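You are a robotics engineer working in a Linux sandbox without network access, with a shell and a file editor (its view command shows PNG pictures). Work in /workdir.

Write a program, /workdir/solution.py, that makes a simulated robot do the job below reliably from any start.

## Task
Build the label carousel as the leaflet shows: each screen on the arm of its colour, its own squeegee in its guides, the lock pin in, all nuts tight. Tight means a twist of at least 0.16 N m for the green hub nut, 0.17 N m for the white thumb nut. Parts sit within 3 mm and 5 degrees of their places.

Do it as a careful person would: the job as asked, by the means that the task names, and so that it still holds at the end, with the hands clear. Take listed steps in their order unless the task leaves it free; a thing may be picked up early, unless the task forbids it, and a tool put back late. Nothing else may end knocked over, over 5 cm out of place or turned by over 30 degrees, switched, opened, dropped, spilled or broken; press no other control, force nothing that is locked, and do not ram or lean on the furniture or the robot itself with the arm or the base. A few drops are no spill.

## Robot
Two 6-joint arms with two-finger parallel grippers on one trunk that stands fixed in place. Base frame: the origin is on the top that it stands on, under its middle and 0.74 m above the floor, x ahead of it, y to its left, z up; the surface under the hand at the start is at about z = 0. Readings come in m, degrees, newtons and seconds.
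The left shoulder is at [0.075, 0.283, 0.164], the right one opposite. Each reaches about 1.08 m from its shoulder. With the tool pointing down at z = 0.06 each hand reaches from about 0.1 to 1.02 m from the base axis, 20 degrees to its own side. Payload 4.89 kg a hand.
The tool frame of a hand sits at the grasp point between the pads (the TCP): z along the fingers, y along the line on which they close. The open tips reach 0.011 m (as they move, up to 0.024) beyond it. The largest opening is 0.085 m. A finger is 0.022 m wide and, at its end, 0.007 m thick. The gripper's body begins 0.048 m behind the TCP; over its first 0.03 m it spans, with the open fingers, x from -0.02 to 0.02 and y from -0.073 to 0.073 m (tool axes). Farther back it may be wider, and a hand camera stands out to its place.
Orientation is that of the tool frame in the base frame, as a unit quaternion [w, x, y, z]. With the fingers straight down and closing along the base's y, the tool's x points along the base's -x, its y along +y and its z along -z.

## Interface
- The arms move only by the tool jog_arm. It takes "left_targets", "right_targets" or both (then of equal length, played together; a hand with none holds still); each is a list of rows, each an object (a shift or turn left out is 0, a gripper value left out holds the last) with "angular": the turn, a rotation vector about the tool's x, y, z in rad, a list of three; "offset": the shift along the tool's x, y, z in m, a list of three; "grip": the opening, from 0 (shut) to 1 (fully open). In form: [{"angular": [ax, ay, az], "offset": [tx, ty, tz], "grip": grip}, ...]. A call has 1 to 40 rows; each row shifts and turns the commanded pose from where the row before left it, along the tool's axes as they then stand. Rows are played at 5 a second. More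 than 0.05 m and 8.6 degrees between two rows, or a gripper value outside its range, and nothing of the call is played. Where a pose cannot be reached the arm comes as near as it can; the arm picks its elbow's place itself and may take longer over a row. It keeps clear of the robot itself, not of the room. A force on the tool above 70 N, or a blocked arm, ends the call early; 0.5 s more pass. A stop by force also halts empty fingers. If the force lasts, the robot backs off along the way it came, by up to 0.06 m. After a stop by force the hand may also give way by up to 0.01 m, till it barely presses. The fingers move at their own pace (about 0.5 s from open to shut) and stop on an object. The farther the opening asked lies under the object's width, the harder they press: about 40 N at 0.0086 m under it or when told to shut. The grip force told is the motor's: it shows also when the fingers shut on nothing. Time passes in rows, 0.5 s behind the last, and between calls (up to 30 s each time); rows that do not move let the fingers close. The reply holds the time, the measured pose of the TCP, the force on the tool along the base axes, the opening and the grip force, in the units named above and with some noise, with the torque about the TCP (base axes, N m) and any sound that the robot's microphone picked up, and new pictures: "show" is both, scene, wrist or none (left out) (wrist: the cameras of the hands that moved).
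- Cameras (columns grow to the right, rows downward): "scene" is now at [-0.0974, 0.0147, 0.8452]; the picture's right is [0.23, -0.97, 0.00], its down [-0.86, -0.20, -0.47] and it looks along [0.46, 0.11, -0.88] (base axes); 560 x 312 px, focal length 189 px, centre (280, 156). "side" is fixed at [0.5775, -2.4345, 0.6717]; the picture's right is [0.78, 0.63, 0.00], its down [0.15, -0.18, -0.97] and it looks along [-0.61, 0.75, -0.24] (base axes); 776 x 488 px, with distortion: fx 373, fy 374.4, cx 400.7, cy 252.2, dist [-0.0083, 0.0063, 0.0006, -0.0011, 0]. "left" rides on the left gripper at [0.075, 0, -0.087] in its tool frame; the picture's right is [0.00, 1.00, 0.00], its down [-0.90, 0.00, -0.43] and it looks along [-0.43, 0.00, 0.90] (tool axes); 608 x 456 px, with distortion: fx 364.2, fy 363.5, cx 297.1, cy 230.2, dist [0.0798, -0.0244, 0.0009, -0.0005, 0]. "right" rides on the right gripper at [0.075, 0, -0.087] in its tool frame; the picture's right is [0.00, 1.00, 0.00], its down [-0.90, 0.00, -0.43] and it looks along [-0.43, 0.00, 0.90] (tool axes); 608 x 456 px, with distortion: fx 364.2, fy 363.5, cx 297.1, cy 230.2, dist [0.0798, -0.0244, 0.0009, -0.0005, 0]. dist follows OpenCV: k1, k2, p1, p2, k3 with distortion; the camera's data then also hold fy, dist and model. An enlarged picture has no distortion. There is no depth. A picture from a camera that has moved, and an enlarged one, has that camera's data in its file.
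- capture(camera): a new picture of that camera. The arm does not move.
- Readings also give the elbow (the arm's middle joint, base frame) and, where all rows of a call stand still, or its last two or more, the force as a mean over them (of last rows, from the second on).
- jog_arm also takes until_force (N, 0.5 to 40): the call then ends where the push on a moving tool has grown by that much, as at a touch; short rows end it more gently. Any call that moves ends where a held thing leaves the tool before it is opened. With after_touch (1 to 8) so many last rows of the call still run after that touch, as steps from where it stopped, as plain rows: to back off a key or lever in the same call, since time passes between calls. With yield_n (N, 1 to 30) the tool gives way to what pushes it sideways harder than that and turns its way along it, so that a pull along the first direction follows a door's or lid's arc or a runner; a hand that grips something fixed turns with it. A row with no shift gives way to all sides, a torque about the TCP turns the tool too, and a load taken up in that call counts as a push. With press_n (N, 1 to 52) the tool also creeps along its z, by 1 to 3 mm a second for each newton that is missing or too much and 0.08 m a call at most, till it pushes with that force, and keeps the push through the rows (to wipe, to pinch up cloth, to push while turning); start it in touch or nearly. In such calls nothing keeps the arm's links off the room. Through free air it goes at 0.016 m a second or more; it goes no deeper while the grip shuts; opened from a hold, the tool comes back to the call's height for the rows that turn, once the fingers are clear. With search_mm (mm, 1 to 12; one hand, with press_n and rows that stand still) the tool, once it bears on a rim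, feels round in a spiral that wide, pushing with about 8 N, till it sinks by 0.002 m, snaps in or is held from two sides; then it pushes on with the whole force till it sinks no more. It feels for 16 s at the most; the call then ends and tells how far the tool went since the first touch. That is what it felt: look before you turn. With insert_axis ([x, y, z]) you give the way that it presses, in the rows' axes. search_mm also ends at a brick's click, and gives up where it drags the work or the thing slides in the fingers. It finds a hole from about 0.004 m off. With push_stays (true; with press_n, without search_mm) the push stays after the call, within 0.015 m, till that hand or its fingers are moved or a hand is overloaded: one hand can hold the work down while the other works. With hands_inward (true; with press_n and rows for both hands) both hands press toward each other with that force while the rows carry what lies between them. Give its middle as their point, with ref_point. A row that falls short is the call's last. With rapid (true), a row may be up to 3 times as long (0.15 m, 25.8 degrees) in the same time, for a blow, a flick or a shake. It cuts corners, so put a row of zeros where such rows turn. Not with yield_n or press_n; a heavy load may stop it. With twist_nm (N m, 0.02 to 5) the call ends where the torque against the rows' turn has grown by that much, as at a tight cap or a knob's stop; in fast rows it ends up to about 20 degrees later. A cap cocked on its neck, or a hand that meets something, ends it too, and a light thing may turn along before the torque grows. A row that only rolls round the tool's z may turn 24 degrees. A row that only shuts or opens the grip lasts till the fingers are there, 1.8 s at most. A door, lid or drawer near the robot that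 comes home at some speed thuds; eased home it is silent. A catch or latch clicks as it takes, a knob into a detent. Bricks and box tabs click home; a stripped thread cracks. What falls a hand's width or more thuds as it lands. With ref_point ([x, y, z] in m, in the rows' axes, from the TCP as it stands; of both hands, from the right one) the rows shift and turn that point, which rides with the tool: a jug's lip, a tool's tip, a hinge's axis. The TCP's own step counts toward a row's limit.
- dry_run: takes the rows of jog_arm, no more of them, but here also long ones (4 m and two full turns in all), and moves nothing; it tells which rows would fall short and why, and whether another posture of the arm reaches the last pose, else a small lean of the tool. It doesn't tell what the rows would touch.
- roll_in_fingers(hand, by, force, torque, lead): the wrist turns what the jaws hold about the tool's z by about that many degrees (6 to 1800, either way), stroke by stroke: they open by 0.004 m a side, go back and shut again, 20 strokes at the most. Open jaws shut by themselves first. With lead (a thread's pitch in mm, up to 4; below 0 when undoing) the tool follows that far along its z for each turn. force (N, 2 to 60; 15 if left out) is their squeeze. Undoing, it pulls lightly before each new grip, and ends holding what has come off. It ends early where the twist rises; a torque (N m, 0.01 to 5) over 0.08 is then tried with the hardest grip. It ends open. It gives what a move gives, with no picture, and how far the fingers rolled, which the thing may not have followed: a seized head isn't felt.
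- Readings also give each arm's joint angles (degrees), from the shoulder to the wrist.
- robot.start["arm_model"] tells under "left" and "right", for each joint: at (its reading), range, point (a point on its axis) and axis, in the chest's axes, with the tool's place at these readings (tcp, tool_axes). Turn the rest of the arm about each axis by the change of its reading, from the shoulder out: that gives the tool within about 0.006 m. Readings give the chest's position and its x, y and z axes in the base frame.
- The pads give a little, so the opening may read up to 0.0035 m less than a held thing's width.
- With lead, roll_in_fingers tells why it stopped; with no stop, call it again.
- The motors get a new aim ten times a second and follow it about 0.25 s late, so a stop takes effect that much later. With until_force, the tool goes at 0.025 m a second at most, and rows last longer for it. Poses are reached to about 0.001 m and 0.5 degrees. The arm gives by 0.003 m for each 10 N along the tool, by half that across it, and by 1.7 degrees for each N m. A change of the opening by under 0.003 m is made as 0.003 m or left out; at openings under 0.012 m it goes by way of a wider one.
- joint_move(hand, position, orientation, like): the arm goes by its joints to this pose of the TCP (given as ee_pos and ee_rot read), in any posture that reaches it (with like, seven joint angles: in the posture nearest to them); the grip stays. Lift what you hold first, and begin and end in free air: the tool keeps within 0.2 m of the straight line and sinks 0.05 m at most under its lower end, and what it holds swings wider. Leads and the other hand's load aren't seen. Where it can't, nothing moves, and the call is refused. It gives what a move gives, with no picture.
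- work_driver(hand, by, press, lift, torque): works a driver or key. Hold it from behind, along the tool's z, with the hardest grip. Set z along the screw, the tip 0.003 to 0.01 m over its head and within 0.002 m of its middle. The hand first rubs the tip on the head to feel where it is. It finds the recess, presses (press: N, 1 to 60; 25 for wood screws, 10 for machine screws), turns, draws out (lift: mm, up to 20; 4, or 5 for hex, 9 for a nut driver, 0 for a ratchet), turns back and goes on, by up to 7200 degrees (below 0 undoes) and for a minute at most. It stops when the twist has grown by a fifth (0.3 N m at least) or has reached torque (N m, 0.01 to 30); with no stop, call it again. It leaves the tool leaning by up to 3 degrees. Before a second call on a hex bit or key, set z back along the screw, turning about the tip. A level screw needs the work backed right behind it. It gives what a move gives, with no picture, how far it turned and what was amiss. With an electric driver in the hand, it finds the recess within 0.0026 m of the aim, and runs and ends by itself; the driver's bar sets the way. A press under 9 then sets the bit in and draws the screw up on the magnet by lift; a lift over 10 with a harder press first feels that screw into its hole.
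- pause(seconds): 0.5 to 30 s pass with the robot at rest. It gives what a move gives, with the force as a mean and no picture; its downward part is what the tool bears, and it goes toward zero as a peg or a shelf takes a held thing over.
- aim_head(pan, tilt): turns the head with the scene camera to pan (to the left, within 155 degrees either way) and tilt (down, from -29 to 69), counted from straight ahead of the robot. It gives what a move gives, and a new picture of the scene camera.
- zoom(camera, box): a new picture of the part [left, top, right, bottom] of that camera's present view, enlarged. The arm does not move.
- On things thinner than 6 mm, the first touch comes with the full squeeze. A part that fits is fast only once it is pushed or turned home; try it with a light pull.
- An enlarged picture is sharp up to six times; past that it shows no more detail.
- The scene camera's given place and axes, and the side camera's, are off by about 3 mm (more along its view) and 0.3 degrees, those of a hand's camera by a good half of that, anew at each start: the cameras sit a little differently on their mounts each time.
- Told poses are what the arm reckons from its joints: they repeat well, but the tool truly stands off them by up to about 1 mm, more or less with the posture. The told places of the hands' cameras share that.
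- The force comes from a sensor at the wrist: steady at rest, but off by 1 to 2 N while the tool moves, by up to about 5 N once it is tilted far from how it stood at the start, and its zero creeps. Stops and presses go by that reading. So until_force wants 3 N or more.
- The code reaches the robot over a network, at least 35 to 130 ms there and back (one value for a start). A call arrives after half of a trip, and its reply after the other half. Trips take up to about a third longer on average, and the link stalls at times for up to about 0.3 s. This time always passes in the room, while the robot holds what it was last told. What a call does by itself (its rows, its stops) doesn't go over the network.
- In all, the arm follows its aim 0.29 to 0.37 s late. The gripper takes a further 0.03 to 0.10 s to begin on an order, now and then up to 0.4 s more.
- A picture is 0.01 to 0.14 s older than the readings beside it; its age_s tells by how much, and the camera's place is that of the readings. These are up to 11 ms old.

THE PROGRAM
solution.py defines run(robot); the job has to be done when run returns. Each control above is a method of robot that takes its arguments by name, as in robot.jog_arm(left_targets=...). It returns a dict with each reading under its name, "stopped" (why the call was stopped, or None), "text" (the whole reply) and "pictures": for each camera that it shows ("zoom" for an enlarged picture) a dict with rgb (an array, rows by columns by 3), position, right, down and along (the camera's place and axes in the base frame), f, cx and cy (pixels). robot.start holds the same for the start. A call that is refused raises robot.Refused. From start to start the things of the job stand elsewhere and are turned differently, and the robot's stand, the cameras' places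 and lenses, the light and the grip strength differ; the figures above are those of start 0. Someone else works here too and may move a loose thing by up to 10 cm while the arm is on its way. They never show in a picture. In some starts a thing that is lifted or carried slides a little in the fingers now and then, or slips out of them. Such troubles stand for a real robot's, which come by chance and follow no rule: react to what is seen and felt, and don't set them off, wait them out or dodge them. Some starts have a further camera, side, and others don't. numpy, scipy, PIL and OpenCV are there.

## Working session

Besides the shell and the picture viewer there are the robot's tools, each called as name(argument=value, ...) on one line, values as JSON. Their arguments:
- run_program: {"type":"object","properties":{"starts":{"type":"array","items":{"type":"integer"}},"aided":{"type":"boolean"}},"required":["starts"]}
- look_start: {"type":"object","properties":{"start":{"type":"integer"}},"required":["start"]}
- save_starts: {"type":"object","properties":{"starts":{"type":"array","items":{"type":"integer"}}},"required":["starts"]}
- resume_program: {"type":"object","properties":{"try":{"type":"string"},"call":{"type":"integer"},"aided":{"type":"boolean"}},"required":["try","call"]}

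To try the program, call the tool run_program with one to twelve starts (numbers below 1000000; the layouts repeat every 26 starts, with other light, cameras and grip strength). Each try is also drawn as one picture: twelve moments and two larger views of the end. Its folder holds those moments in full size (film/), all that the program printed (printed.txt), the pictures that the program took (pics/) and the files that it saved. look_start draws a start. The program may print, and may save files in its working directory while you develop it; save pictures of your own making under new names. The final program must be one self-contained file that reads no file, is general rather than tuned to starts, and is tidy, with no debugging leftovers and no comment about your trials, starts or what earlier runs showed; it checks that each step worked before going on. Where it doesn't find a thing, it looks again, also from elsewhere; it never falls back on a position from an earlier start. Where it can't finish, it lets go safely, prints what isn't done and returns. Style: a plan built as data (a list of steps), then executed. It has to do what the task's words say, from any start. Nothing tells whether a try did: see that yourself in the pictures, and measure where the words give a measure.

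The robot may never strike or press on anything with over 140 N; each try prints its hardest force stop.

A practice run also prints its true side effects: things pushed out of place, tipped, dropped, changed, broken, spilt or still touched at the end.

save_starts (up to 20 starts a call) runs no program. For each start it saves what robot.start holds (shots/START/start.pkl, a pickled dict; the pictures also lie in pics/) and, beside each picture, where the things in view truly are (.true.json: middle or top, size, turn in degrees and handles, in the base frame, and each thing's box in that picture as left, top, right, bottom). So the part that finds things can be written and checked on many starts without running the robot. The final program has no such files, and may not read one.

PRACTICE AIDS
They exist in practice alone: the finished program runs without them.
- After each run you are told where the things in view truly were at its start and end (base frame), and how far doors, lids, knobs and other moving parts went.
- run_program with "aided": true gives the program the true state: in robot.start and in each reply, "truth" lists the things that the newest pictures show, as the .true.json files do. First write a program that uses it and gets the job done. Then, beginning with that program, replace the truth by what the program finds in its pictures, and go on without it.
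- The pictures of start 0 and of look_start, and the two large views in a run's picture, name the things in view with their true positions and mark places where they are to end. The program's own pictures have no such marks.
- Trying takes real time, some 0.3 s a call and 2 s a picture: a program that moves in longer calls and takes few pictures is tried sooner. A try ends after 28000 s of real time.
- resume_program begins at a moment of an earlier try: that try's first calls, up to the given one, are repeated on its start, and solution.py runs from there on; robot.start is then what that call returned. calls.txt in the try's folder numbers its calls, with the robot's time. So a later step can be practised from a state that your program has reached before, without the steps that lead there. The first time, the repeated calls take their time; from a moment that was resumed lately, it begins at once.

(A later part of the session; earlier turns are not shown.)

```bash
cd /workdir && ls -la . src dev runs && wc -l src/*.py
```

```text
.:
total 40
drwxr-xr-x  8 agent agent 4096 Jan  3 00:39 .
drwxr-xr-x 22 root  root  4096 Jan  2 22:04 ..
drwxr-xr-x  2 agent agent 4096 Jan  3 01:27 dev
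drwxr-xr-x  2 agent agent 4096 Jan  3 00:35 pics
drwxr-xr-x  7 agent agent 4096 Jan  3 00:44 runs
drwxr-xr-x 28 agent agent 4096 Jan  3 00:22 shots
-rw-r--r--  1 agent agent 3915 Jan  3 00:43 solution.py
drwxr-xr-x  2 agent agent 4096 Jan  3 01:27 src
drwxr-xr-x  3 agent agent 4096 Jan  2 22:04 start0

dev:
total 36
drwxr-xr-x 2 agent agent 4096 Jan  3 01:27 .
drwxr-xr-x 8 agent agent 4096 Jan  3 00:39 ..
-rw-r--r-- 1 agent agent 2388 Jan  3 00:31 base.py
-rw-r--r-- 1 agent agent 6704 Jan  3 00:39 dims.py
-rw-r--r-- 1 agent agent  793 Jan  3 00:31 kin0.py
-rw-r--r-- 1 agent agent  234 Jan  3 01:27 lib.py
-rw-r--r-- 1 agent agent  473 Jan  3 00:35 mont.py
-rw-r--r-- 1 agent agent  889 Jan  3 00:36 rect.py

runs:
total 28
drwxr-xr-x 7 agent agent 4096 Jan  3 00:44 .
drwxr-xr-x 8 agent agent 4096 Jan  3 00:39 ..
drwxr-xr-x 3 agent agent 4096 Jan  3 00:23 003_start1
drwxr-xr-x 4 agent agent 4096 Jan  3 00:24 004_start0
drwxr-xr-x 4 agent agent 4096 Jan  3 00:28 005_start0
drwxr-xr-x 4 agent agent 4096 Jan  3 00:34 006_start0
drwxr-xr-x 4 agent agent 4096 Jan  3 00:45 007_start0

src:
total 52
drwxr-xr-x 2 agent agent  4096 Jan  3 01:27 .
drwxr-xr-x 8 agent agent  4096 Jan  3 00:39 ..
-rw-r--r-- 1 agent agent  2283 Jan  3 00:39 00_head.py
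-rw-r--r-- 1 agent agent  6228 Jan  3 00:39 10_shapes.py
-rw-r--r-- 1 agent agent  4918 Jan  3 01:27 15_kit.py
-rw-r--r-- 1 agent agent 12488 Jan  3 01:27 20_arm.py
-rw-r--r-- 1 agent agent  4148 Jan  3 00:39 30_vision.py
   95 src/00_head.py
  127 src/10_shapes.py
   84 src/15_kit.py
  234 src/20_arm.py
   89 src/30_vision.py
  629 total
```

```bash
cd /workdir && cat src/00_head.py src/10_shapes.py src/15_kit.py
```

```text
"""Build the label carousel from its kit with two arms and their hand cameras.

Parts are described as a few boxes and cylinders.  The same description serves to
find them in pictures, to measure them by their edges, and to plan moves round them.
The job itself is the list PLAN near the end of the file.
"""
import itertools
from collections import namedtuple
from dataclasses import dataclass, field

import cv2
import numpy as np
from scipy import fft, ndimage
from scipy.spatial.transform import Rotation

MM = 1e-3
DEG = np.pi / 180
UP = np.array([0.0, 0.0, 1.0])


class Trouble(Exception):
    """A step did not go as it should; it may be tried again."""


# ---------------------------------------------------------------- poses (4 x 4 matrices)

def shift(x=0.0, y=0.0, z=0.0):
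    pose = np.eye(4)
    pose[:3, 3] = x, y, z
    return pose


def turn(axis, angle):
    """Rotation about the x, y or z axis."""
    i, j = {"x": (1, 2), "y": (2, 0), "z": (0, 1)}[axis]
    pose = np.eye(4)
    pose[i, i] = pose[j, j] = np.cos(angle)
    pose[j, i] = np.sin(angle)
    pose[i, j] = -pose[j, i]
    return pose


def flat(x, y, yaw=0.0, z=0.0):
    """Pose of something that stands level."""
    return shift(x, y, z) @ turn("z", yaw)


def twist(six):
    """Pose from a shift and a rotation vector."""
    pose = shift(*six[:3])
    pose[:3, :3] = Rotation.from_rotvec(six[3:]).as_matrix()
    return pose


def untwist(pose):
    return np.r_[pose[:3, 3], Rotation.from_matrix(pose[:3, :3]).as_rotvec()]


def inverse(pose):
    back = np.eye(4)
    back[:3, :3] = pose[:3, :3].T
    back[:3, 3] = -pose[:3, :3].T @ pose[:3, 3]
    return back


def apply(pose, points):
    return np.asarray(points) @ pose[:3, :3].T + pose[:3, 3]


def yaw_of(pose):
    return np.arctan2(pose[1, 0], pose[0, 0])


def lean_of(pose):
    """Angle between a pose's z axis and the vertical, upward."""
    return np.arccos(np.clip(pose[2, 2], -1, 1))


def wrap(angle):
    return (angle + np.pi) % (2 * np.pi) - np.pi


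def norm(vectors):
    return np.sqrt((np.asarray(vectors) ** 2).sum(-1))


def unit(vectors):
    return vectors / np.maximum(norm(vectors), 1e-12)[..., None]


def apart(a, b):
    """Level distance between two poses."""
    return float(norm(a[:2, 3] - b[:2, 3]))


# ---------------------------------------------------------------- shapes

Solid = namedtuple("Solid", "round centre half colour trust")


def box(x0, x1, y0, y1, z0, z1, colour=None, trust=1.0):
    """A box, in mm.  One without height is a mark on a face; trust weighs its edges."""
    low, high = np.array([x0, y0, z0]) * MM, np.array([x1, y1, z1]) * MM
    return Solid(False, (low + high) / 2, np.abs(high - low) / 2, colour, trust)


def disc(x, y, radius, z0, z1, colour=None, trust=1.0):
    """An upright cylinder, in mm.  One without height is a mark or the mouth of a hole."""
    centre = np.array([x, y, (z0 + z1) / 2]) * MM
    return Solid(True, centre, np.array([radius, radius, (z1 - z0) / 2]) * MM, colour, trust)


def quarter_turned(solid, quarters):
    """The solid after so many quarter turns about the z axis."""
    rotation = turn("z", quarters * np.pi / 2)[:3, :3].round()
    return solid._replace(centre=rotation @ solid.centre, half=np.abs(rotation @ solid.half))


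def rim(solid, height, spacing):
    """Points, tangents and outward normals round a solid at one height."""
    if solid.round:
        count = max(20, int(2 * np.pi * solid.half[0] / spacing))
        angle = (np.arange(count) + 0.5) * 2 * np.pi / count
        out = np.c_[np.cos(angle), np.sin(angle), np.zeros(count)]
        points = out * solid.half[0]
    else:
        points, out = [], []
        for i, sign in itertools.product((0, 1), (-1, 1)):
            count = max(2, int(2 * solid.half[1 - i] / spacing))
            side = np.zeros((count, 3))
            side[:, 1 - i] = ((np.arange(count) + 0.5) / count * 2 - 1) * solid.half[1 - i]
            side[:, i] = sign * solid.half[i]
            points.append(side)
            out.append(np.tile(np.eye(3)[i] * sign, (count, 1)))
        points, out = np.vstack(points), np.vstack(out)
    return points + [*solid.centre[:2], height], np.cross(UP, out), out


class Shape:
    """A rigid thing made of solids, in its own frame."""

    def __init__(self, solids, spacing=1.5 * MM):
        self.solids, self.spacing = solids, spacing
        self.bodies = [s for s in solids if s.half[2] > 0]
        self.centres = np.array([s.centre for s in self.bodies])
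        self.halves = np.array([s.half for s in self.bodies])
        self.rounds = np.array([s.round for s in self.bodies])
        self.low = (self.centres - self.halves).min(0)
        self.high = (self.centres + self.halves).max(0)
        self.middle = (self.low + self.high) / 2
        self.radius = float(norm(self.high - self.middle))
        self.corners = np.array(list(itertools.product(*zip(self.low, self.high))))

    def distances(self, points):
        """Signed distance from each point to each body."""
        d = np.abs(points[..., None, :] - self.centres)
        radial = np.hypot(d[..., 0], d[..., 1]) - self.halves[:, 0]
        d -= self.halves
        d[..., 0] = np.where(self.rounds, radial, d[..., 0])
        d[..., 1] = np.where(self.rounds, -1.0, d[..., 1])
        return norm(np.maximum(d, 0)) + np.minimum(d.max(-1), 0)

    def distance(self, points):
        return self.distances(points).min(-1)

    def hides(self, eye, points, slack=0.3 * MM):
        """Which points lie behind or inside a body, seen from the eye."""
        start = eye - self.centres
        way = (points - eye)[:, None, :] + 1e-12
        half = self.halves - slack
        a, b = (-half - start) / way, (half - start) / way
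        near, far = np.minimum(a, b), np.maximum(a, b)
        speed = (way[..., :2] ** 2).sum(-1)
        closest = -(way[..., :2] * start[:, :2]).sum(-1) / speed
        inside = closest ** 2 - ((start[:, :2] ** 2).sum(-1) - half[:, 0] ** 2) / speed
        chord = np.where(inside > 0, np.sqrt(np.abs(inside)), -1.0)
        enter = np.where(self.rounds, closest - chord, near[..., :2].max(-1))
        leave = np.where(self.rounds, closest + chord, far[..., :2].min(-1))
        enter, leave = np.maximum(enter, near[..., 2]), np.minimum(leave, far[..., 2])
        return ((enter < leave) & (enter < 1) & (leave > 0)).any(-1)

    def edges(self, eye):
        """Rows of point, tangent, trust and solid number for the edges seen from the eye."""
        rows = []
        for number, s in enumerate(self.solids):
            if s.trust == 0:
                continue
            bottom, top = s.centre[2] - s.half[2], s.centre[2] + s.half[2]
            lines = [(*rim(s, top, self.spacing), s.trust)]
            if top > bottom:
                lines.append((*rim(s, bottom, self.spacing), s.trust * 0.3))
                lines += [(*line, s.trust * 0.7) for line in self._uprights(s, eye, bottom, top)]
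            for points, tangents, out, trust in lines:
                free = ~self._buried(s, points + 0.3 * MM * (out - UP))
                rows.append(np.c_[points, tangents, np.tile([trust, number], (len(points), 1))][free])
        rows = np.vstack(rows)
        return rows[~self.hides(eye, rows[:, :3])]

    def _uprights(self, solid, eye, bottom, top):
        """The vertical edges of a box, or the outline of a cylinder's wall."""
        if solid.round:
            toward = eye[:2] - solid.centre[:2]
            if norm(toward) < 1.5 * solid.half[0]:
                return
            bearing, spread = np.arctan2(*toward[::-1]), np.arccos(solid.half[0] / norm(toward))
            outs = [(np.cos(bearing + s), np.sin(bearing + s), 0) for s in (-spread, spread)]
        else:
            outs = [(x, y, 0) for x in (-1, 1) for y in (-1, 1)]
        count = max(2, int((top - bottom) / self.spacing))
        heights = bottom + (np.arange(count) + 0.5) / count * (top - bottom)
        for out in np.array(outs):
            foot = solid.centre * [1, 1, 0] + out * solid.half
            yield foot + heights[:, None] * UP, np.tile(UP, (count, 1)), out

    def _buried(self, solid, points):
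        """Which points lie in another body of the solid's colour, so that no edge shows."""
        alike = np.array([b is not solid and b.colour == solid.colour for b in self.bodies])
        if solid.half[2] == 0 or not alike.any():
            return np.zeros(len(points), bool)
        return self.distances(points)[:, alike].min(-1) < 0


# ---------------------------------------------------------------- the kit

# A place for the pads: its point on the resting part, the lowest the tips may go, the width
# (all in mm), the heading of the hand (None: any) and how much it is disliked.
Grip = namedtuple("Grip", "x y floor width heading cost", defaults=(None, 0.0))
# A way to lie on the bench: the part's pose over a level frame, the height at which it is
# searched for, how many turns look the same (0: all) and where it can be gripped.
Rest = namedtuple("Rest", "pose level symmetry grips")
Kind = namedtuple("Kind", "shape rests")


def upright(solids, level, symmetry, grips, spacing=1.5):
    return Kind(Shape(solids, spacing * MM), [Rest(np.eye(4), level * MM, symmetry, grips)])


def washer(radius, colour):
    solids = [disc(0, 0, radius, 0, 8, colour), disc(0, 0, 6.4, 8, 8)]
    return upright(solids, 8, 0, [Grip(0, 0, 1.5, 2 * radius)], spacing=1)


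def knurled_nut(radius, neck, insert, bore, colour):
    solids = [disc(0, 0, neck, 0, 5, colour, 0.3), disc(0, 0, radius - 0.3, 5, 14.1, colour, 0.3),
              disc(0, 0, insert, 15, 15, "brass", 2), disc(0, 0, bore, 15, 15, "dark", 2)]
    return upright(solids, 15, 0, [Grip(0, 0, 4.5, 2 * radius)], spacing=1)


def screen(colour):
    """A screen, with its origin where the spindle will be."""
    solids = [box(31, 78, -12, 12, 0, 16, colour), box(78, 178, -42, 42, 0, 16, "wood"),
              disc(40, 0, 3.35, 16, 16, trust=2), disc(60, 0, 3.35, 16, 16, trust=2),
              box(87, 169, -33, 33, 16, 16)]
    solids += [box(x - 1.5, x + 1.5, side * 22, side * 33, 16, 27, trust=0.3)
               for x in (153.2, 167.8) for side in (-1, 1)]
    grips = [Grip(x, 0, 3, 24, 0, cost) for x, cost in ((63, 0), (55, 0.2), (46, 0.5))]
    return upright(solids, 16, 1, grips, spacing=2)


def squeegee(colour):
    solids = [box(-5, 5, -31.5, 31.5, 10, 54, colour), box(-2.5, 2.5, -31.5, 31.5, 0, 10, trust=0)]
    return upright(solids, 54, 2, [Grip(0, 0, 38, 10, np.pi / 2)])


COLOURS = ("yellow", "red", "blue", "black")  # the rotor's arms, a quarter turn apart
LOCK = 25.5  # x and y of the lock pin's hole, in the rotor and in the base

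BASE = upright(
    [box(-50, 172, -50, 50, 0, 9, "slate", 0.4), box(98, 158, -13, 13, 9, 45.5, "slate", 0.4),
     disc(0, 0, 15, 9, 46, "slate"), disc(0, 0, 6, 46, 79.5), disc(0, 0, 4, 79.5, 93, trust=0.5),
     disc(0, 0, 3, 94.5, 94.5), disc(LOCK, LOCK, 7, 9, 53, "slate"), disc(LOCK, LOCK, 3.4, 53, 53, trust=2),
     disc(108, 0, 3, 45.5, 53), disc(148, 0, 3, 45.5, 53)],
    9, 1, [Grip(110, 0, 20, 26, 0)], spacing=2)
ROTOR = upright(
    [disc(0, 0, 48, 0, 8, "metal", 0.4), disc(0, 0, 12, 8, 20, "metal"), disc(0, 0, 6.25, 20, 20, trust=2),
     disc(LOCK, LOCK, 3.45, 8, 8, "dark", 2)]
    + [quarter_turned(solid, k) for k, colour in enumerate(COLOURS) for solid in (
        box(30, 77, -15, 15, 0, 8, "metal"), box(15, 30, -9, 9, 8, 8, colour), box(66, 75, -13, 13, 8, 8, colour),
        disc(40, 0, 3, 8, 24, trust=0.4), disc(60, 0, 3, 8, 33, trust=0.4))],
    8, 1, [Grip(0, 0, 9.5, 24)], spacing=2)
PLATEN = upright([box(-40, 40, -28, 28, 0, 12, "white"), disc(-20, 0, 3.5, 12, 12, trust=2),
                  disc(20, 0, 3.5, 12, 12, trust=2)], 12, 2, [Grip(0, 0, 2, 56, 0)])
PIN = Kind(Shape([disc(0, 0, 7, 0, 16, "orange"), disc(0, 0, 3, -18.5, 0)], MM),
           [Rest(shift(z=7 * MM) @ turn("y", -np.pi / 2), 7 * MM, 1, [Grip(-10, 0, 1.2, 14, 0)])])
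KINDS = {"base": BASE, "rotor": ROTOR, "platen": PLATEN, "lock pin": PIN,
         "bearing ring": washer(16, "brass"), "collar": washer(13, "white"),
         "hub nut": knurled_nut(17, 9, 6.4, 4.25, "green"), "thumb nut": knurled_nut(12, 8, 5.4, 3.25, "white"),
         **{f"{colour} screen": screen(colour) for colour in COLOURS},
         **{f"{colour} squeegee": squeegee(colour) for colour in COLOURS}}

# The work place, in the frame of the squeegee rack, which is screwed to the bench.
SLOTS = (-51, -17, 17, 51)
RACK = upright([box(x - 5, x + 5, -31.5, 31.5, 28, 60, colour)
                for x, colour in zip(SLOTS, ("red", "black", "yellow", "blue"))], 60, 1, [])
BENCH = (-557 * MM, 290 * MM), (-200 * MM, 600 * MM)  # x and y range in which parts can lie
WALLS = Shape([box(-1500, 500, 617, 900, -100, 1500), box(303, 600, -1500, 900, -100, 1500),
               box(-305, -205, 596, 620, 400, 505)])  # left wall, front wall, light switch
FIXTURES = [Shape([solid]) for solid in (
    box(-72, 72, -36, 36, 0, 28),  # the rack
    box(-126, -74, 374, 398, 0, 18),  # the pin's stand
    box(-161, -7, -198, -55, 0, 30),  # the neighbouring kit: tubes, starters, feet, box
    box(-220, -166, -600, -192, 0, 60), box(-274, -250, -600, -178, 0, 28), box(-145, 45, -750, -218, 0, 60))]
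LEAFLET = Shape([box(152 * k / 10, 192, -210, 210, 0, 26.5 * (k + 1)) for k in range(10)])
LEAFLETS = flat(94 * MM, 279 * MM), flat(94 * MM, -376 * MM)
```

```bash
cd /workdir && cat src/20_arm.py src/30_vision.py; cat dev/lib.py dev/base.py dev/mont.py
```

```text
# ---------------------------------------------------------------- the arms' geometry

UPPER_ARM, FOREARM, SHOULDER_SIDE, WRIST_SIDE, WRIST_OUT, TOOL = 0.425, 0.392, 0.138, 0.134, 0.1, 0.242
FULL_OPENING = 0.085
LINK_RADII = np.array([0.06, 0.052, 0.058, 0.042, 0.042, 0.042, 0.04])
LINK_BALLS = [(link, t) for link, count in enumerate((5, 15, 5, 15, 6, 6, 7)) for t in np.linspace(0, 1, count)]
ROBOT_FRAME = Shape([disc(60, side * 420, radius, 0, top) for side in (-1, 1) for radius, top in ((76, 30), (62, 232))]
                    + [box(-200, 72, -30, 30, 0, 95), disc(15, 0, 45, 0, 60),
                       box(-230, -105, -40, 40, 0, 900), box(-190, -50, -70, 70, 770, 910)])  # feet, mast, head
POINTING_DOWN = turn("y", np.pi)
CAMERA = shift(0.075, 0, -0.087) @ turn("y", -25.5 * DEG) @ turn("z", np.pi / 2)  # in the tool's frame


def tip_reach(opening):
    """How far the finger tips reach beyond the TCP; they swing forward as they shut."""
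    return np.sqrt(0.0575 ** 2 - (opening / 2 - 0.0055) ** 2) - 0.0333


def finger_shape(opening):
    """The fingers as they block the hand camera's view, in the tool's frame."""
    w, tip = opening / 2 / MM, tip_reach(opening) / MM
    return Shape([box(-x, x, side * (w + y0), side * (w + y1), tip - z0, tip - z1) for side in (-1, 1)
                  for x, y0, y1, z0, z1 in ((12.2, -1.2, 8.5, 39, -1.2), (9, 7, 15, 45, 5), (16, -1, 35, 60, 38))])


def hand_balls(opening):
    """Rows of centre, radius and wanted clearance that cover the hand, in the tool's frame."""
    w, tip = opening / 2 / MM, tip_reach(opening) / MM
    half = [(x, w + 3.5, tip - z, 3.7, 0.6) for x in (-7.5, -2.5, 2.5, 7.5) for z in (4, 9, 15, 21, 27, 33)]
    half += [(x, w + y, tip, 0, 0.6) for x in (-11, 0, 11) for y in (0, 7)]
    half += [(x, w + 10, tip - z, 3.8, 1) for x in (-4, 4) for z in range(10, 41, 6)]
    half += [(x, w + y, tip - 49, 9, 3) for x in (-6, 6) for y in (7, 16, 25)]
    half += [(x, w + 25 + t * (36 - w), tip - 49 - t * (tip + 30), 13, 4) for x in (-7, 7) for t in (0.3, 0.65, 1)]
    half += [(0, 20, -68, 22, 4), (0, 30, -88, 22, 4), (-43, 8, -91, 17, 4), (-43, 8, -110, 17, 4)]
    rows = half + [(x, -y, z, r, c) for x, y, z, r, c in half]
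    rows += [(0, 0, -118, 42, 4), (0, 0, -145, 40, 4), (52, 0, -115, 10, 4), (82, 0, -99, 24, 4)]
    return np.array(rows) * MM


def load_balls(shape, pose):
    """The same for a thing that is held at the given pose in the tool's frame."""
    points = [rim(s, s.centre[2] + sign * s.half[2], 15 * MM)[0][::2 if s.round else 1]
              for s in shape.bodies if s.half.max() > 5 * MM for sign in (-1, 1)]
    points = apply(pose, np.vstack(points))
    return np.c_[points, np.tile([0, -0.5 * MM], (len(points), 1))]


def segment_distances(points, ends):
    """Distances (poses, points, segments) from points (poses, points, 3) to (poses, segments, 2, 3)."""
    start, way = ends[:, None, :, 0], (ends[:, :, 1] - ends[:, :, 0])[:, None]
    offset = points[:, :, None] - start
    t = np.clip((offset * way).sum(-1) / (way * way).sum(-1), 0, 1)
    return norm(offset - t[..., None] * way)


class Chain:
    """Kinematics of one arm, elbow up and wrist outward.  The right arm mirrors the left."""

    def __init__(self, model, chest):
        foot = np.add(model["point"][0], chest)
        self.mirror = np.array([1.0, np.sign(foot[1]), 1.0])
        self.foot = foot * self.mirror
        self.low, self.high = np.delete(model["range"], 2, axis=0).T * DEG + [[4 * DEG], [-4 * DEG]]
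        self.low[[2, 4]] = 14 * DEG, 20 * DEG  # keep away from the stretched elbow and wrist
        self.high[4] = 160 * DEG

    @staticmethod
    def _plane(heading):
        c, s, zero = np.cos(heading), np.sin(heading), np.zeros_like(heading)
        return np.stack([c, s, zero], -1), np.stack([-s, c, zero], -1)

    def forward(self, joints):
        """The links' end points (n, 7, 2, 3) and the tool's poses (n, 4, 4)."""
        q = np.atleast_2d(joints).T[..., None]
        out, side = self._plane(-q[0, :, 0])
        upper, fore, pitch = (np.sin(a) * out + np.cos(a) * UP for a in (q[1], q[1] + q[2], q[1] + q[2] - q[3]))
        ahead = np.cross(side, pitch)
        shoulder = self.foot - SHOULDER_SIDE * side
        elbow = shoulder + UPPER_ARM * upper
        bend = elbow + 0.131 * side
        wrist = bend + FOREARM * fore
        knuckle = wrist - 0.127 * side
        centre = knuckle + WRIST_OUT * ahead
        z = -np.sin(q[4]) * pitch - np.cos(q[4]) * side
        x = -np.cos(q[5]) * ahead + np.sin(q[5]) * np.cross(z, ahead)
        links = np.stack([self.foot - 0.04 * side, shoulder - 0.02 * side, shoulder, elbow,
                          elbow - 0.015 * side, bend - 0.01 * side, bend, wrist, wrist + 0.02 * side, knuckle,
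                          knuckle - 0.015 * ahead, centre, centre - 0.02 * z, centre + 0.09 * z], 1)
        tools = np.tile(np.eye(4), (len(z), 1, 1))
        x, z = x * self.mirror, z * self.mirror
        tools[:, :3] = np.stack([x, np.cross(z, x), z, centre * self.mirror + TOOL * z], -1)
        return (links * self.mirror).reshape(-1, 7, 2, 3), tools

    def solve(self, tools):
        """Joint angles (n, 6) for tool poses; not a number where there are none."""
        tools = np.reshape(tools, (-1, 4, 4))
        x, z = tools[:, :3, 0] * self.mirror, tools[:, :3, 2] * self.mirror
        centre = tools[:, :3, 3] * self.mirror - TOOL * z - self.foot
        with np.errstate(invalid="ignore"):
            heading = np.arctan2(centre[:, 1], centre[:, 0]) + np.arcsin(WRIST_SIDE / norm(centre[:, :2]))
            out, side = self._plane(heading)
            pitch = np.arctan2(-(z * out).sum(1), -z[:, 2])
            ahead = np.cos(pitch)[:, None] * out - np.sin(pitch)[:, None] * UP
            wrist = centre - WRIST_OUT * ahead
            r, h = (wrist * out).sum(1), wrist[:, 2]
            elbow = np.arccos((r * r + h * h - UPPER_ARM ** 2 - FOREARM ** 2) / (2 * UPPER_ARM * FOREARM))
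            lift = np.arctan2(r, h) - np.arctan2(FOREARM * np.sin(elbow), UPPER_ARM + FOREARM * np.cos(elbow))
            swing = np.arccos(-(z * side).sum(1))
        roll = np.arctan2((np.cross(ahead, x) * z).sum(1), -(ahead * x).sum(1))
        return np.c_[-wrap(heading), lift, elbow, lift + elbow - pitch, swing, roll]

    def allows(self, joints):
        """Which postures lie within the joints' ranges, with the wrist well ahead of the foot."""
        q = np.atleast_2d(joints)
        ahead = (UPPER_ARM * np.sin(q[:, 1]) + FOREARM * np.sin(q[:, 1] + q[:, 2])
                 + WRIST_OUT * np.cos(q[:, 1] + q[:, 2] - q[:, 3]))
        return ((q >= self.low) & (q <= self.high)).all(1) & (ahead > 0.06)


# ---------------------------------------------------------------- clearance and paths

PLENTY = 0.04  # clearance beyond which nothing is measured
LINK_CLEARANCE = 8 * MM


class Space:
    """Where one arm can go, with a given hand, among (shape, pose) obstacles and the other arm."""

    def __init__(self, chain, hand, obstacles, other_arm):
        self.chain, self.hand, self.other_arm = chain, hand, other_arm
        self.obstacles = [(shape, inverse(pose), apply(pose, shape.middle), apply(pose, shape.corners)[:, 2].max())
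                          for shape, pose in obstacles]
        self.link, self.along = (np.array(column) for column in zip(*LINK_BALLS))
        self.radii = np.r_[LINK_RADII[self.link] + LINK_CLEARANCE, hand[:, 3] + hand[:, 4]]

    def clearance(self, joints, berth=0.0):
        """Clearance to spare in each posture; the hand keeps a further berth from everything."""
        joints = np.atleast_2d(joints)
        spare = np.full(len(joints), -1.0)
        allowed = self.chain.allows(joints)
        if allowed.any():
            spare[allowed] = self._clearance(joints[allowed], berth)
        return spare

    def _clearance(self, joints, berth):
        links, tools = self.chain.forward(joints)
        t = self.along[:, None]
        points = np.concatenate([links[:, self.link, 0] * (1 - t) + links[:, self.link, 1] * t,
                                 self.hand[:, :3] @ tools[:, :3, :3].transpose(0, 2, 1) + tools[:, None, :3, 3]], 1)
        link = np.r_[self.link, np.full(len(self.hand), 7)]
        radii = self.radii + berth * (link == 7)
        spare = np.minimum(points[..., 2] - radii, PLENTY)
        lowest = points[..., 2] - radii - PLENTY
        for shape, back, middle, top in self.obstacles:
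            rows, columns = np.nonzero((lowest < top) & ((link > 1) | (shape is not ROBOT_FRAME)))
            near = norm(points[rows, columns] - middle) < shape.radius + radii[columns] + PLENTY
            rows, columns = rows[near], columns[near]
            gaps = shape.distance(apply(back, points[rows, columns])) - radii[columns]
            spare[rows, columns] = np.minimum(spare[rows, columns], gaps)
        ends, thickness = self.other_arm
        for first, others, sizes in ((0, ends[None], thickness + LINK_CLEARANCE), (5, links[:, :2], LINK_RADII[:2]),
                                     (7, links[:, 3:4], LINK_RADII[3:4])):
            chosen = link >= first
            gaps = (segment_distances(points[:, chosen], others) - sizes).min(-1) - self.radii[chosen]
            spare[:, chosen] = np.minimum(spare[:, chosen], gaps - 6 * MM * (link[chosen] == 7))
        return spare.min(1)

    def line_clearance(self, starts, ends, count):
        """Least clearance along straight moves of the tool, and the postures at their starts."""
        starts, ends = np.reshape(starts, (-1, 4, 4)), np.reshape(ends, (-1, 4, 4))
        first = self.chain.solve(starts)
        spare = self.clearance(first)
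        for t in np.linspace(1, 0, count, endpoint=False):
            alive = spare > 0
            if alive.any():
                joints = self.chain.solve(starts[alive] * (1 - t) + ends[alive] * t)
                smooth = np.abs(joints - first[alive]).max(1) < 70 * DEG
                spare[alive] = np.minimum(spare[alive], np.where(smooth, self.clearance(joints), -1))
        return spare, first

    def passable(self, a, b, berth):
        """Whether the joints can go straight from a to b."""
        count = int(np.abs((b - a) * [1, 1, 1, 0.6, 0.6, 0.3]).max() / (1.5 * DEG)) + 2
        between = np.linspace(a, b, count)
        return all((self.clearance(part, berth) > 0).all() for part in (between[2::5], between))

    def path(self, start, goal, berth=10 * MM):
        """Postures that lead from start to goal by straight moves of the joints, or None."""
        if self.passable(start, goal, berth):
            return [start, goal]
        random = np.random.default_rng(0)
        trees = [[(start, None)], [(goal, None)]]
        low = np.maximum(np.minimum(start, goal) - 50 * DEG, self.chain.low)
        high = np.minimum(np.maximum(start, goal) + 50 * DEG, self.chain.high)
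        for attempt in range(400):
            here, there = trees[attempt % 2], trees[1 - attempt % 2]
            aim = random.uniform(low, high)
            if not self._grow(here, aim, berth, 1):
                continue
            if self._grow(there, here[-1][0], berth, 20) and np.allclose(there[-1][0], here[-1][0]):
                return self._shorten(self._branch(trees[0])[::-1] + self._branch(trees[1])[1:], berth)
        return None

    def _grow(self, tree, aim, berth, strides):
        """Extend a search tree from its nearest node toward aim; tell whether it grew."""
        node, size = int(np.argmin([norm(q - aim) for q, _ in tree])), len(tree)
        for _ in range(strides):
            q = tree[node][0]
            further = q + (aim - q) * min(1.0, 30 * DEG / max(norm(aim - q), 1e-9))
            if not self.passable(q, further, berth):
                break
            tree.append((further, node))
            node = len(tree) - 1
            if np.allclose(further, aim):
                break
        return len(tree) > size

    @staticmethod
    def _branch(tree):
        postures, node = [], len(tree) - 1
        while node is not None:
            posture, node = tree[node]
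            postures.append(posture)
        return postures

    def _shorten(self, postures, berth):
        kept, i = [postures[0]], 0
        while i < len(postures) - 1:
            i = next(j for j in range(len(postures) - 1, i, -1)
                     if j == i + 1 or self.passable(postures[i], postures[j], berth))
            kept.append(postures[i])
        return kept


# ---------------------------------------------------------------- measuring by edges

class View:
    """A picture without distortion and the pose of the camera that took it."""

    def __init__(self, picture, mount=np.eye(4)):
        self.rgb, self.f = picture["rgb"], picture["f"]
        self.centre = np.array([picture["cx"], picture["cy"]], float)
        self.size = np.array(self.rgb.shape[1::-1])
        self.told = shift(*picture["position"])
        axes = np.c_[picture["right"], picture["down"], picture["along"]]
        self.told[:3, :3] = Rotation.from_matrix(axes).as_matrix()
        self.pose = self.told @ mount
        self.tone = cv2.GaussianBlur(np.sqrt(self.rgb.astype(np.float32) / 255 + 0.02), (0, 0), 0.8)
        self.blockers = []

    @property
    def eye(self):
        return self.pose[:3, 3]

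    def project(self, points):
        """Pixels and depths of points."""
        local = apply(inverse(self.pose), points)
        depth = np.maximum(local[..., 2], 1e-3)
        return local[..., :2] / depth[..., None] * self.f + self.centre, depth

    def sample(self, image, pixels):
        pixels = pixels.astype(np.float32)
        return cv2.remap(image, pixels[..., 0], pixels[..., 1], cv2.INTER_LINEAR,
                         borderMode=cv2.BORDER_REPLICATE)

    def sees(self, points, others=(), border=4):
        """Which points are in the picture and hidden by none of the (shape, pose) others."""
        pixels, _ = self.project(points)
        seen = ((pixels > border) & (pixels < self.size - 1 - border)).all(-1)
        for shape, pose in (*self.blockers, *others):
            if seen.any():
                back = inverse(pose)
                seen[seen] = ~shape.hides(apply(back, self.eye), apply(back, points[seen]))
        return seen


Matches = namedtuple("Matches", "points normals gaps weights trust numbers pixel")


def match_edges(view, shape, pose, reach, others=()):
    """Look across each visible edge of the shape, up to reach, for the edge in the picture.

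    Each match says how far (gaps) a model point is from the found edge, along a normal.
    """
    rows = shape.edges(apply(inverse(pose), view.eye))
    points, tangents = apply(pose, rows[:, :3]), rows[:, 3:6] @ pose[:3, :3].T
    rays = unit(points - view.eye)
    normals = np.cross(rays, tangents)
    keep = (norm(normals) > 0.25) & view.sees(points, others)
    if keep.sum() < 8:
        return None
    rows, points, normals, rays = rows[keep], points[keep], unit(normals[keep]), rays[keep]
    pixel = float(np.median(view.project(points)[1])) / view.f
    step = max(0.5 * pixel, reach / 25)
    count = int(np.ceil(max(reach, 2 * pixel) / step))
    across = np.arange(-count - 2, count + 3) * step
    along = np.cross(normals, rays) * max(pixel, 0.25 * MM)
    profile = sum(view.sample(view.tone, view.project(
        (points + k * along)[:, None] + across[:, None] * normals[:, None])[0]) for k in (-1, 0, 1)) / 3
    slope = norm(profile[:, 2:] - profile[:, :-2]) * pixel / (2 * step)
    left, middle, right = slope[:, :-2], slope[:, 1:-1], slope[:, 2:]
    places = across[2:-2]
    merit = np.where((middle >= left) & (middle > right), np.sqrt(middle), 0)
    best = (merit * np.exp(-(places / (count * step)) ** 2)).argmax(1)
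    left, middle, right, merit = (a[np.arange(len(best)), best] for a in (left, middle, right, merit))
    bend = np.minimum(left - 2 * middle + right, -1e-9)
    gaps = places[best] + step * np.clip(0.5 * (left - right) / bend, -0.5, 0.5)
    weights = np.clip((merit ** 2 - 0.004) / 0.016, 0, 1)
    return Matches(points, normals, gaps, weights, rows[:, 6], rows[:, 7].astype(int), pixel)


def inliers(matches, width):
    """Robust weights: one for a match that fits, zero beyond the width."""
    width = max(width, 1.5 * matches.pixel)
    return matches.weights * np.clip(1 - (matches.gaps / width) ** 2, 0, 1) ** 2


def leverage(matches, frame):
    """How the gaps close under a small twist of the given frame."""
    arms = np.cross(matches.points - frame[:3, 3], matches.normals)
    return np.c_[matches.normals @ frame[:3, :3], arms @ frame[:3, :3]]


import glob,pickle,json,os,sys,time
for _f in sorted(glob.glob('/workdir/src/*.py')): exec(compile(open(_f).read(),_f,'exec'))
np.set_printoptions(precision=3,suppress=True,linewidth=200)
def load(n): return pickle.load(open(n,'rb'))
import numpy as np, cv2, pickle
from scipy.spatial.transform import Rotation as Rot
def quat2R(q): return Rot.from_quat([q[1],q[2],q[3],q[0]]).as_matrix()
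def Rz(a):
    a=np.radians(a); c,s=np.cos(a),np.sin(a); return np.array([[c,-s,0],[s,c,0],[0,0,1.]])
def Ry(a):
    a=np.radians(a); c,s=np.cos(a),np.sin(a); return np.array([[c,0,s],[0,1,0],[-s,0,c]])
def Rx(a):
    a=np.radians(a); c,s=np.cos(a),np.sin(a); return np.array([[1,0,0],[0,c,-s],[0,s,c]])
DOWN=np.diag([-1.,1,-1])
def down(yaw=0,pitch=0): return Rz(yaw)@DOWN@Ry(pitch)
CAM=np.array([0.075,0,-0.087])
CAMDIR=np.array([-0.4307,0,0.9025])
class Arm:
    def __init__(s,robot,hand):
        s.r=robot; s.h=hand; s.last=robot.start
        s.p=np.array(robot.start[hand+'_ee_pos']); s.R=quat2R(robot.start[hand+'_ee_rot'])
    def sync(s,r):
        s.last=r; s.p=np.array(r[s.h+'_ee_pos']); s.R=quat2R(r[s.h+'_ee_rot'])
    def rows(s,p,R,step=0.04,astep=8):
        p=np.array(p,float)
        rv=Rot.from_matrix(s.R.T@R).as_rotvec()
        n=int(max(1,np.ceil(np.linalg.norm(p-s.p)/step),np.ceil(np.degrees(np.linalg.norm(rv))/astep)))
        rows=[]; Rc=s.R
        for i in range(n):
            rows.append(dict(offset=list(Rc.T@(p-s.p)/n),angular=list(rv/n)))
            Rc=Rc@Rot.from_rotvec(rv/n).as_matrix()
        return rows
    def jog(s,rows,**k):
        r=s.r.jog_arm(**{s.h+'_targets':rows},**k); s.sync(r); return r
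    def move(s,p,R=None,step=0.04,**k):
        if R is None: R=s.R
        rows=s.rows(p,R,step)
        while rows:
            r=s.jog(rows[:40],**k); rows=rows[40:]
        return r
    def grip(s,w): return s.jog([dict(grip=min(1,w/0.085))])
    def look(s,target,dist,yaw=0,pitch=0):
        R=down(yaw,pitch)
        p=np.array(target)-dist*(R@CAMDIR)-R@CAM
        return s.move(p,R)
def savepic(name,p):
    cv2.imwrite(name+'.png',p['rgb'][...,::-1])
    pickle.dump(p,open(name+'.pkl','wb'))
def proj(p,X):
    d=np.array(X)-p['position']; z=d@p['along']
    return p['cx']+p['f']*(d@p['right'])/z, p['cy']+p['f']*(d@p['down'])/z, z
def zoomat(robot,L,X,half,name):
    R=L.R; 
    cam=dict(position=L.p+R@CAM,right=R@[0,1,0],down=R@[-0.9025,0,-0.4307],along=R@CAMDIR,f=364.2,cx=297.1,cy=230.2)
    u,v,z=proj(cam,X); h=half*364/z
    box=[u-h*4/3,v-h,u+h*4/3,v+h]
    r=robot.zoom(camera=L.h,box=[int(round(b)) for b in box]); savepic(name,r['pictures']['zoom']); return r
import sys,cv2,numpy as np
# mont.py out cols width files...
out,cols,w=sys.argv[1],int(sys.argv[2]),int(sys.argv[3]); ims=[]
for f in sys.argv[4:]:
    i=cv2.imread(f); i=cv2.resize(i,(w,w*3//4),interpolation=cv2.INTER_AREA if i.shape[1]>w else cv2.INTER_CUBIC); cv2.putText(i,f.split('/')[-1][:-4],(3,14),0,0.45,(255,0,255),1); ims.append(i)
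while len(ims)%cols: ims.append(ims[0]*0)
cv2.imwrite(out,np.vstack([np.hstack(ims[i:i+cols]) for i in range(0,len(ims),cols)]))
```

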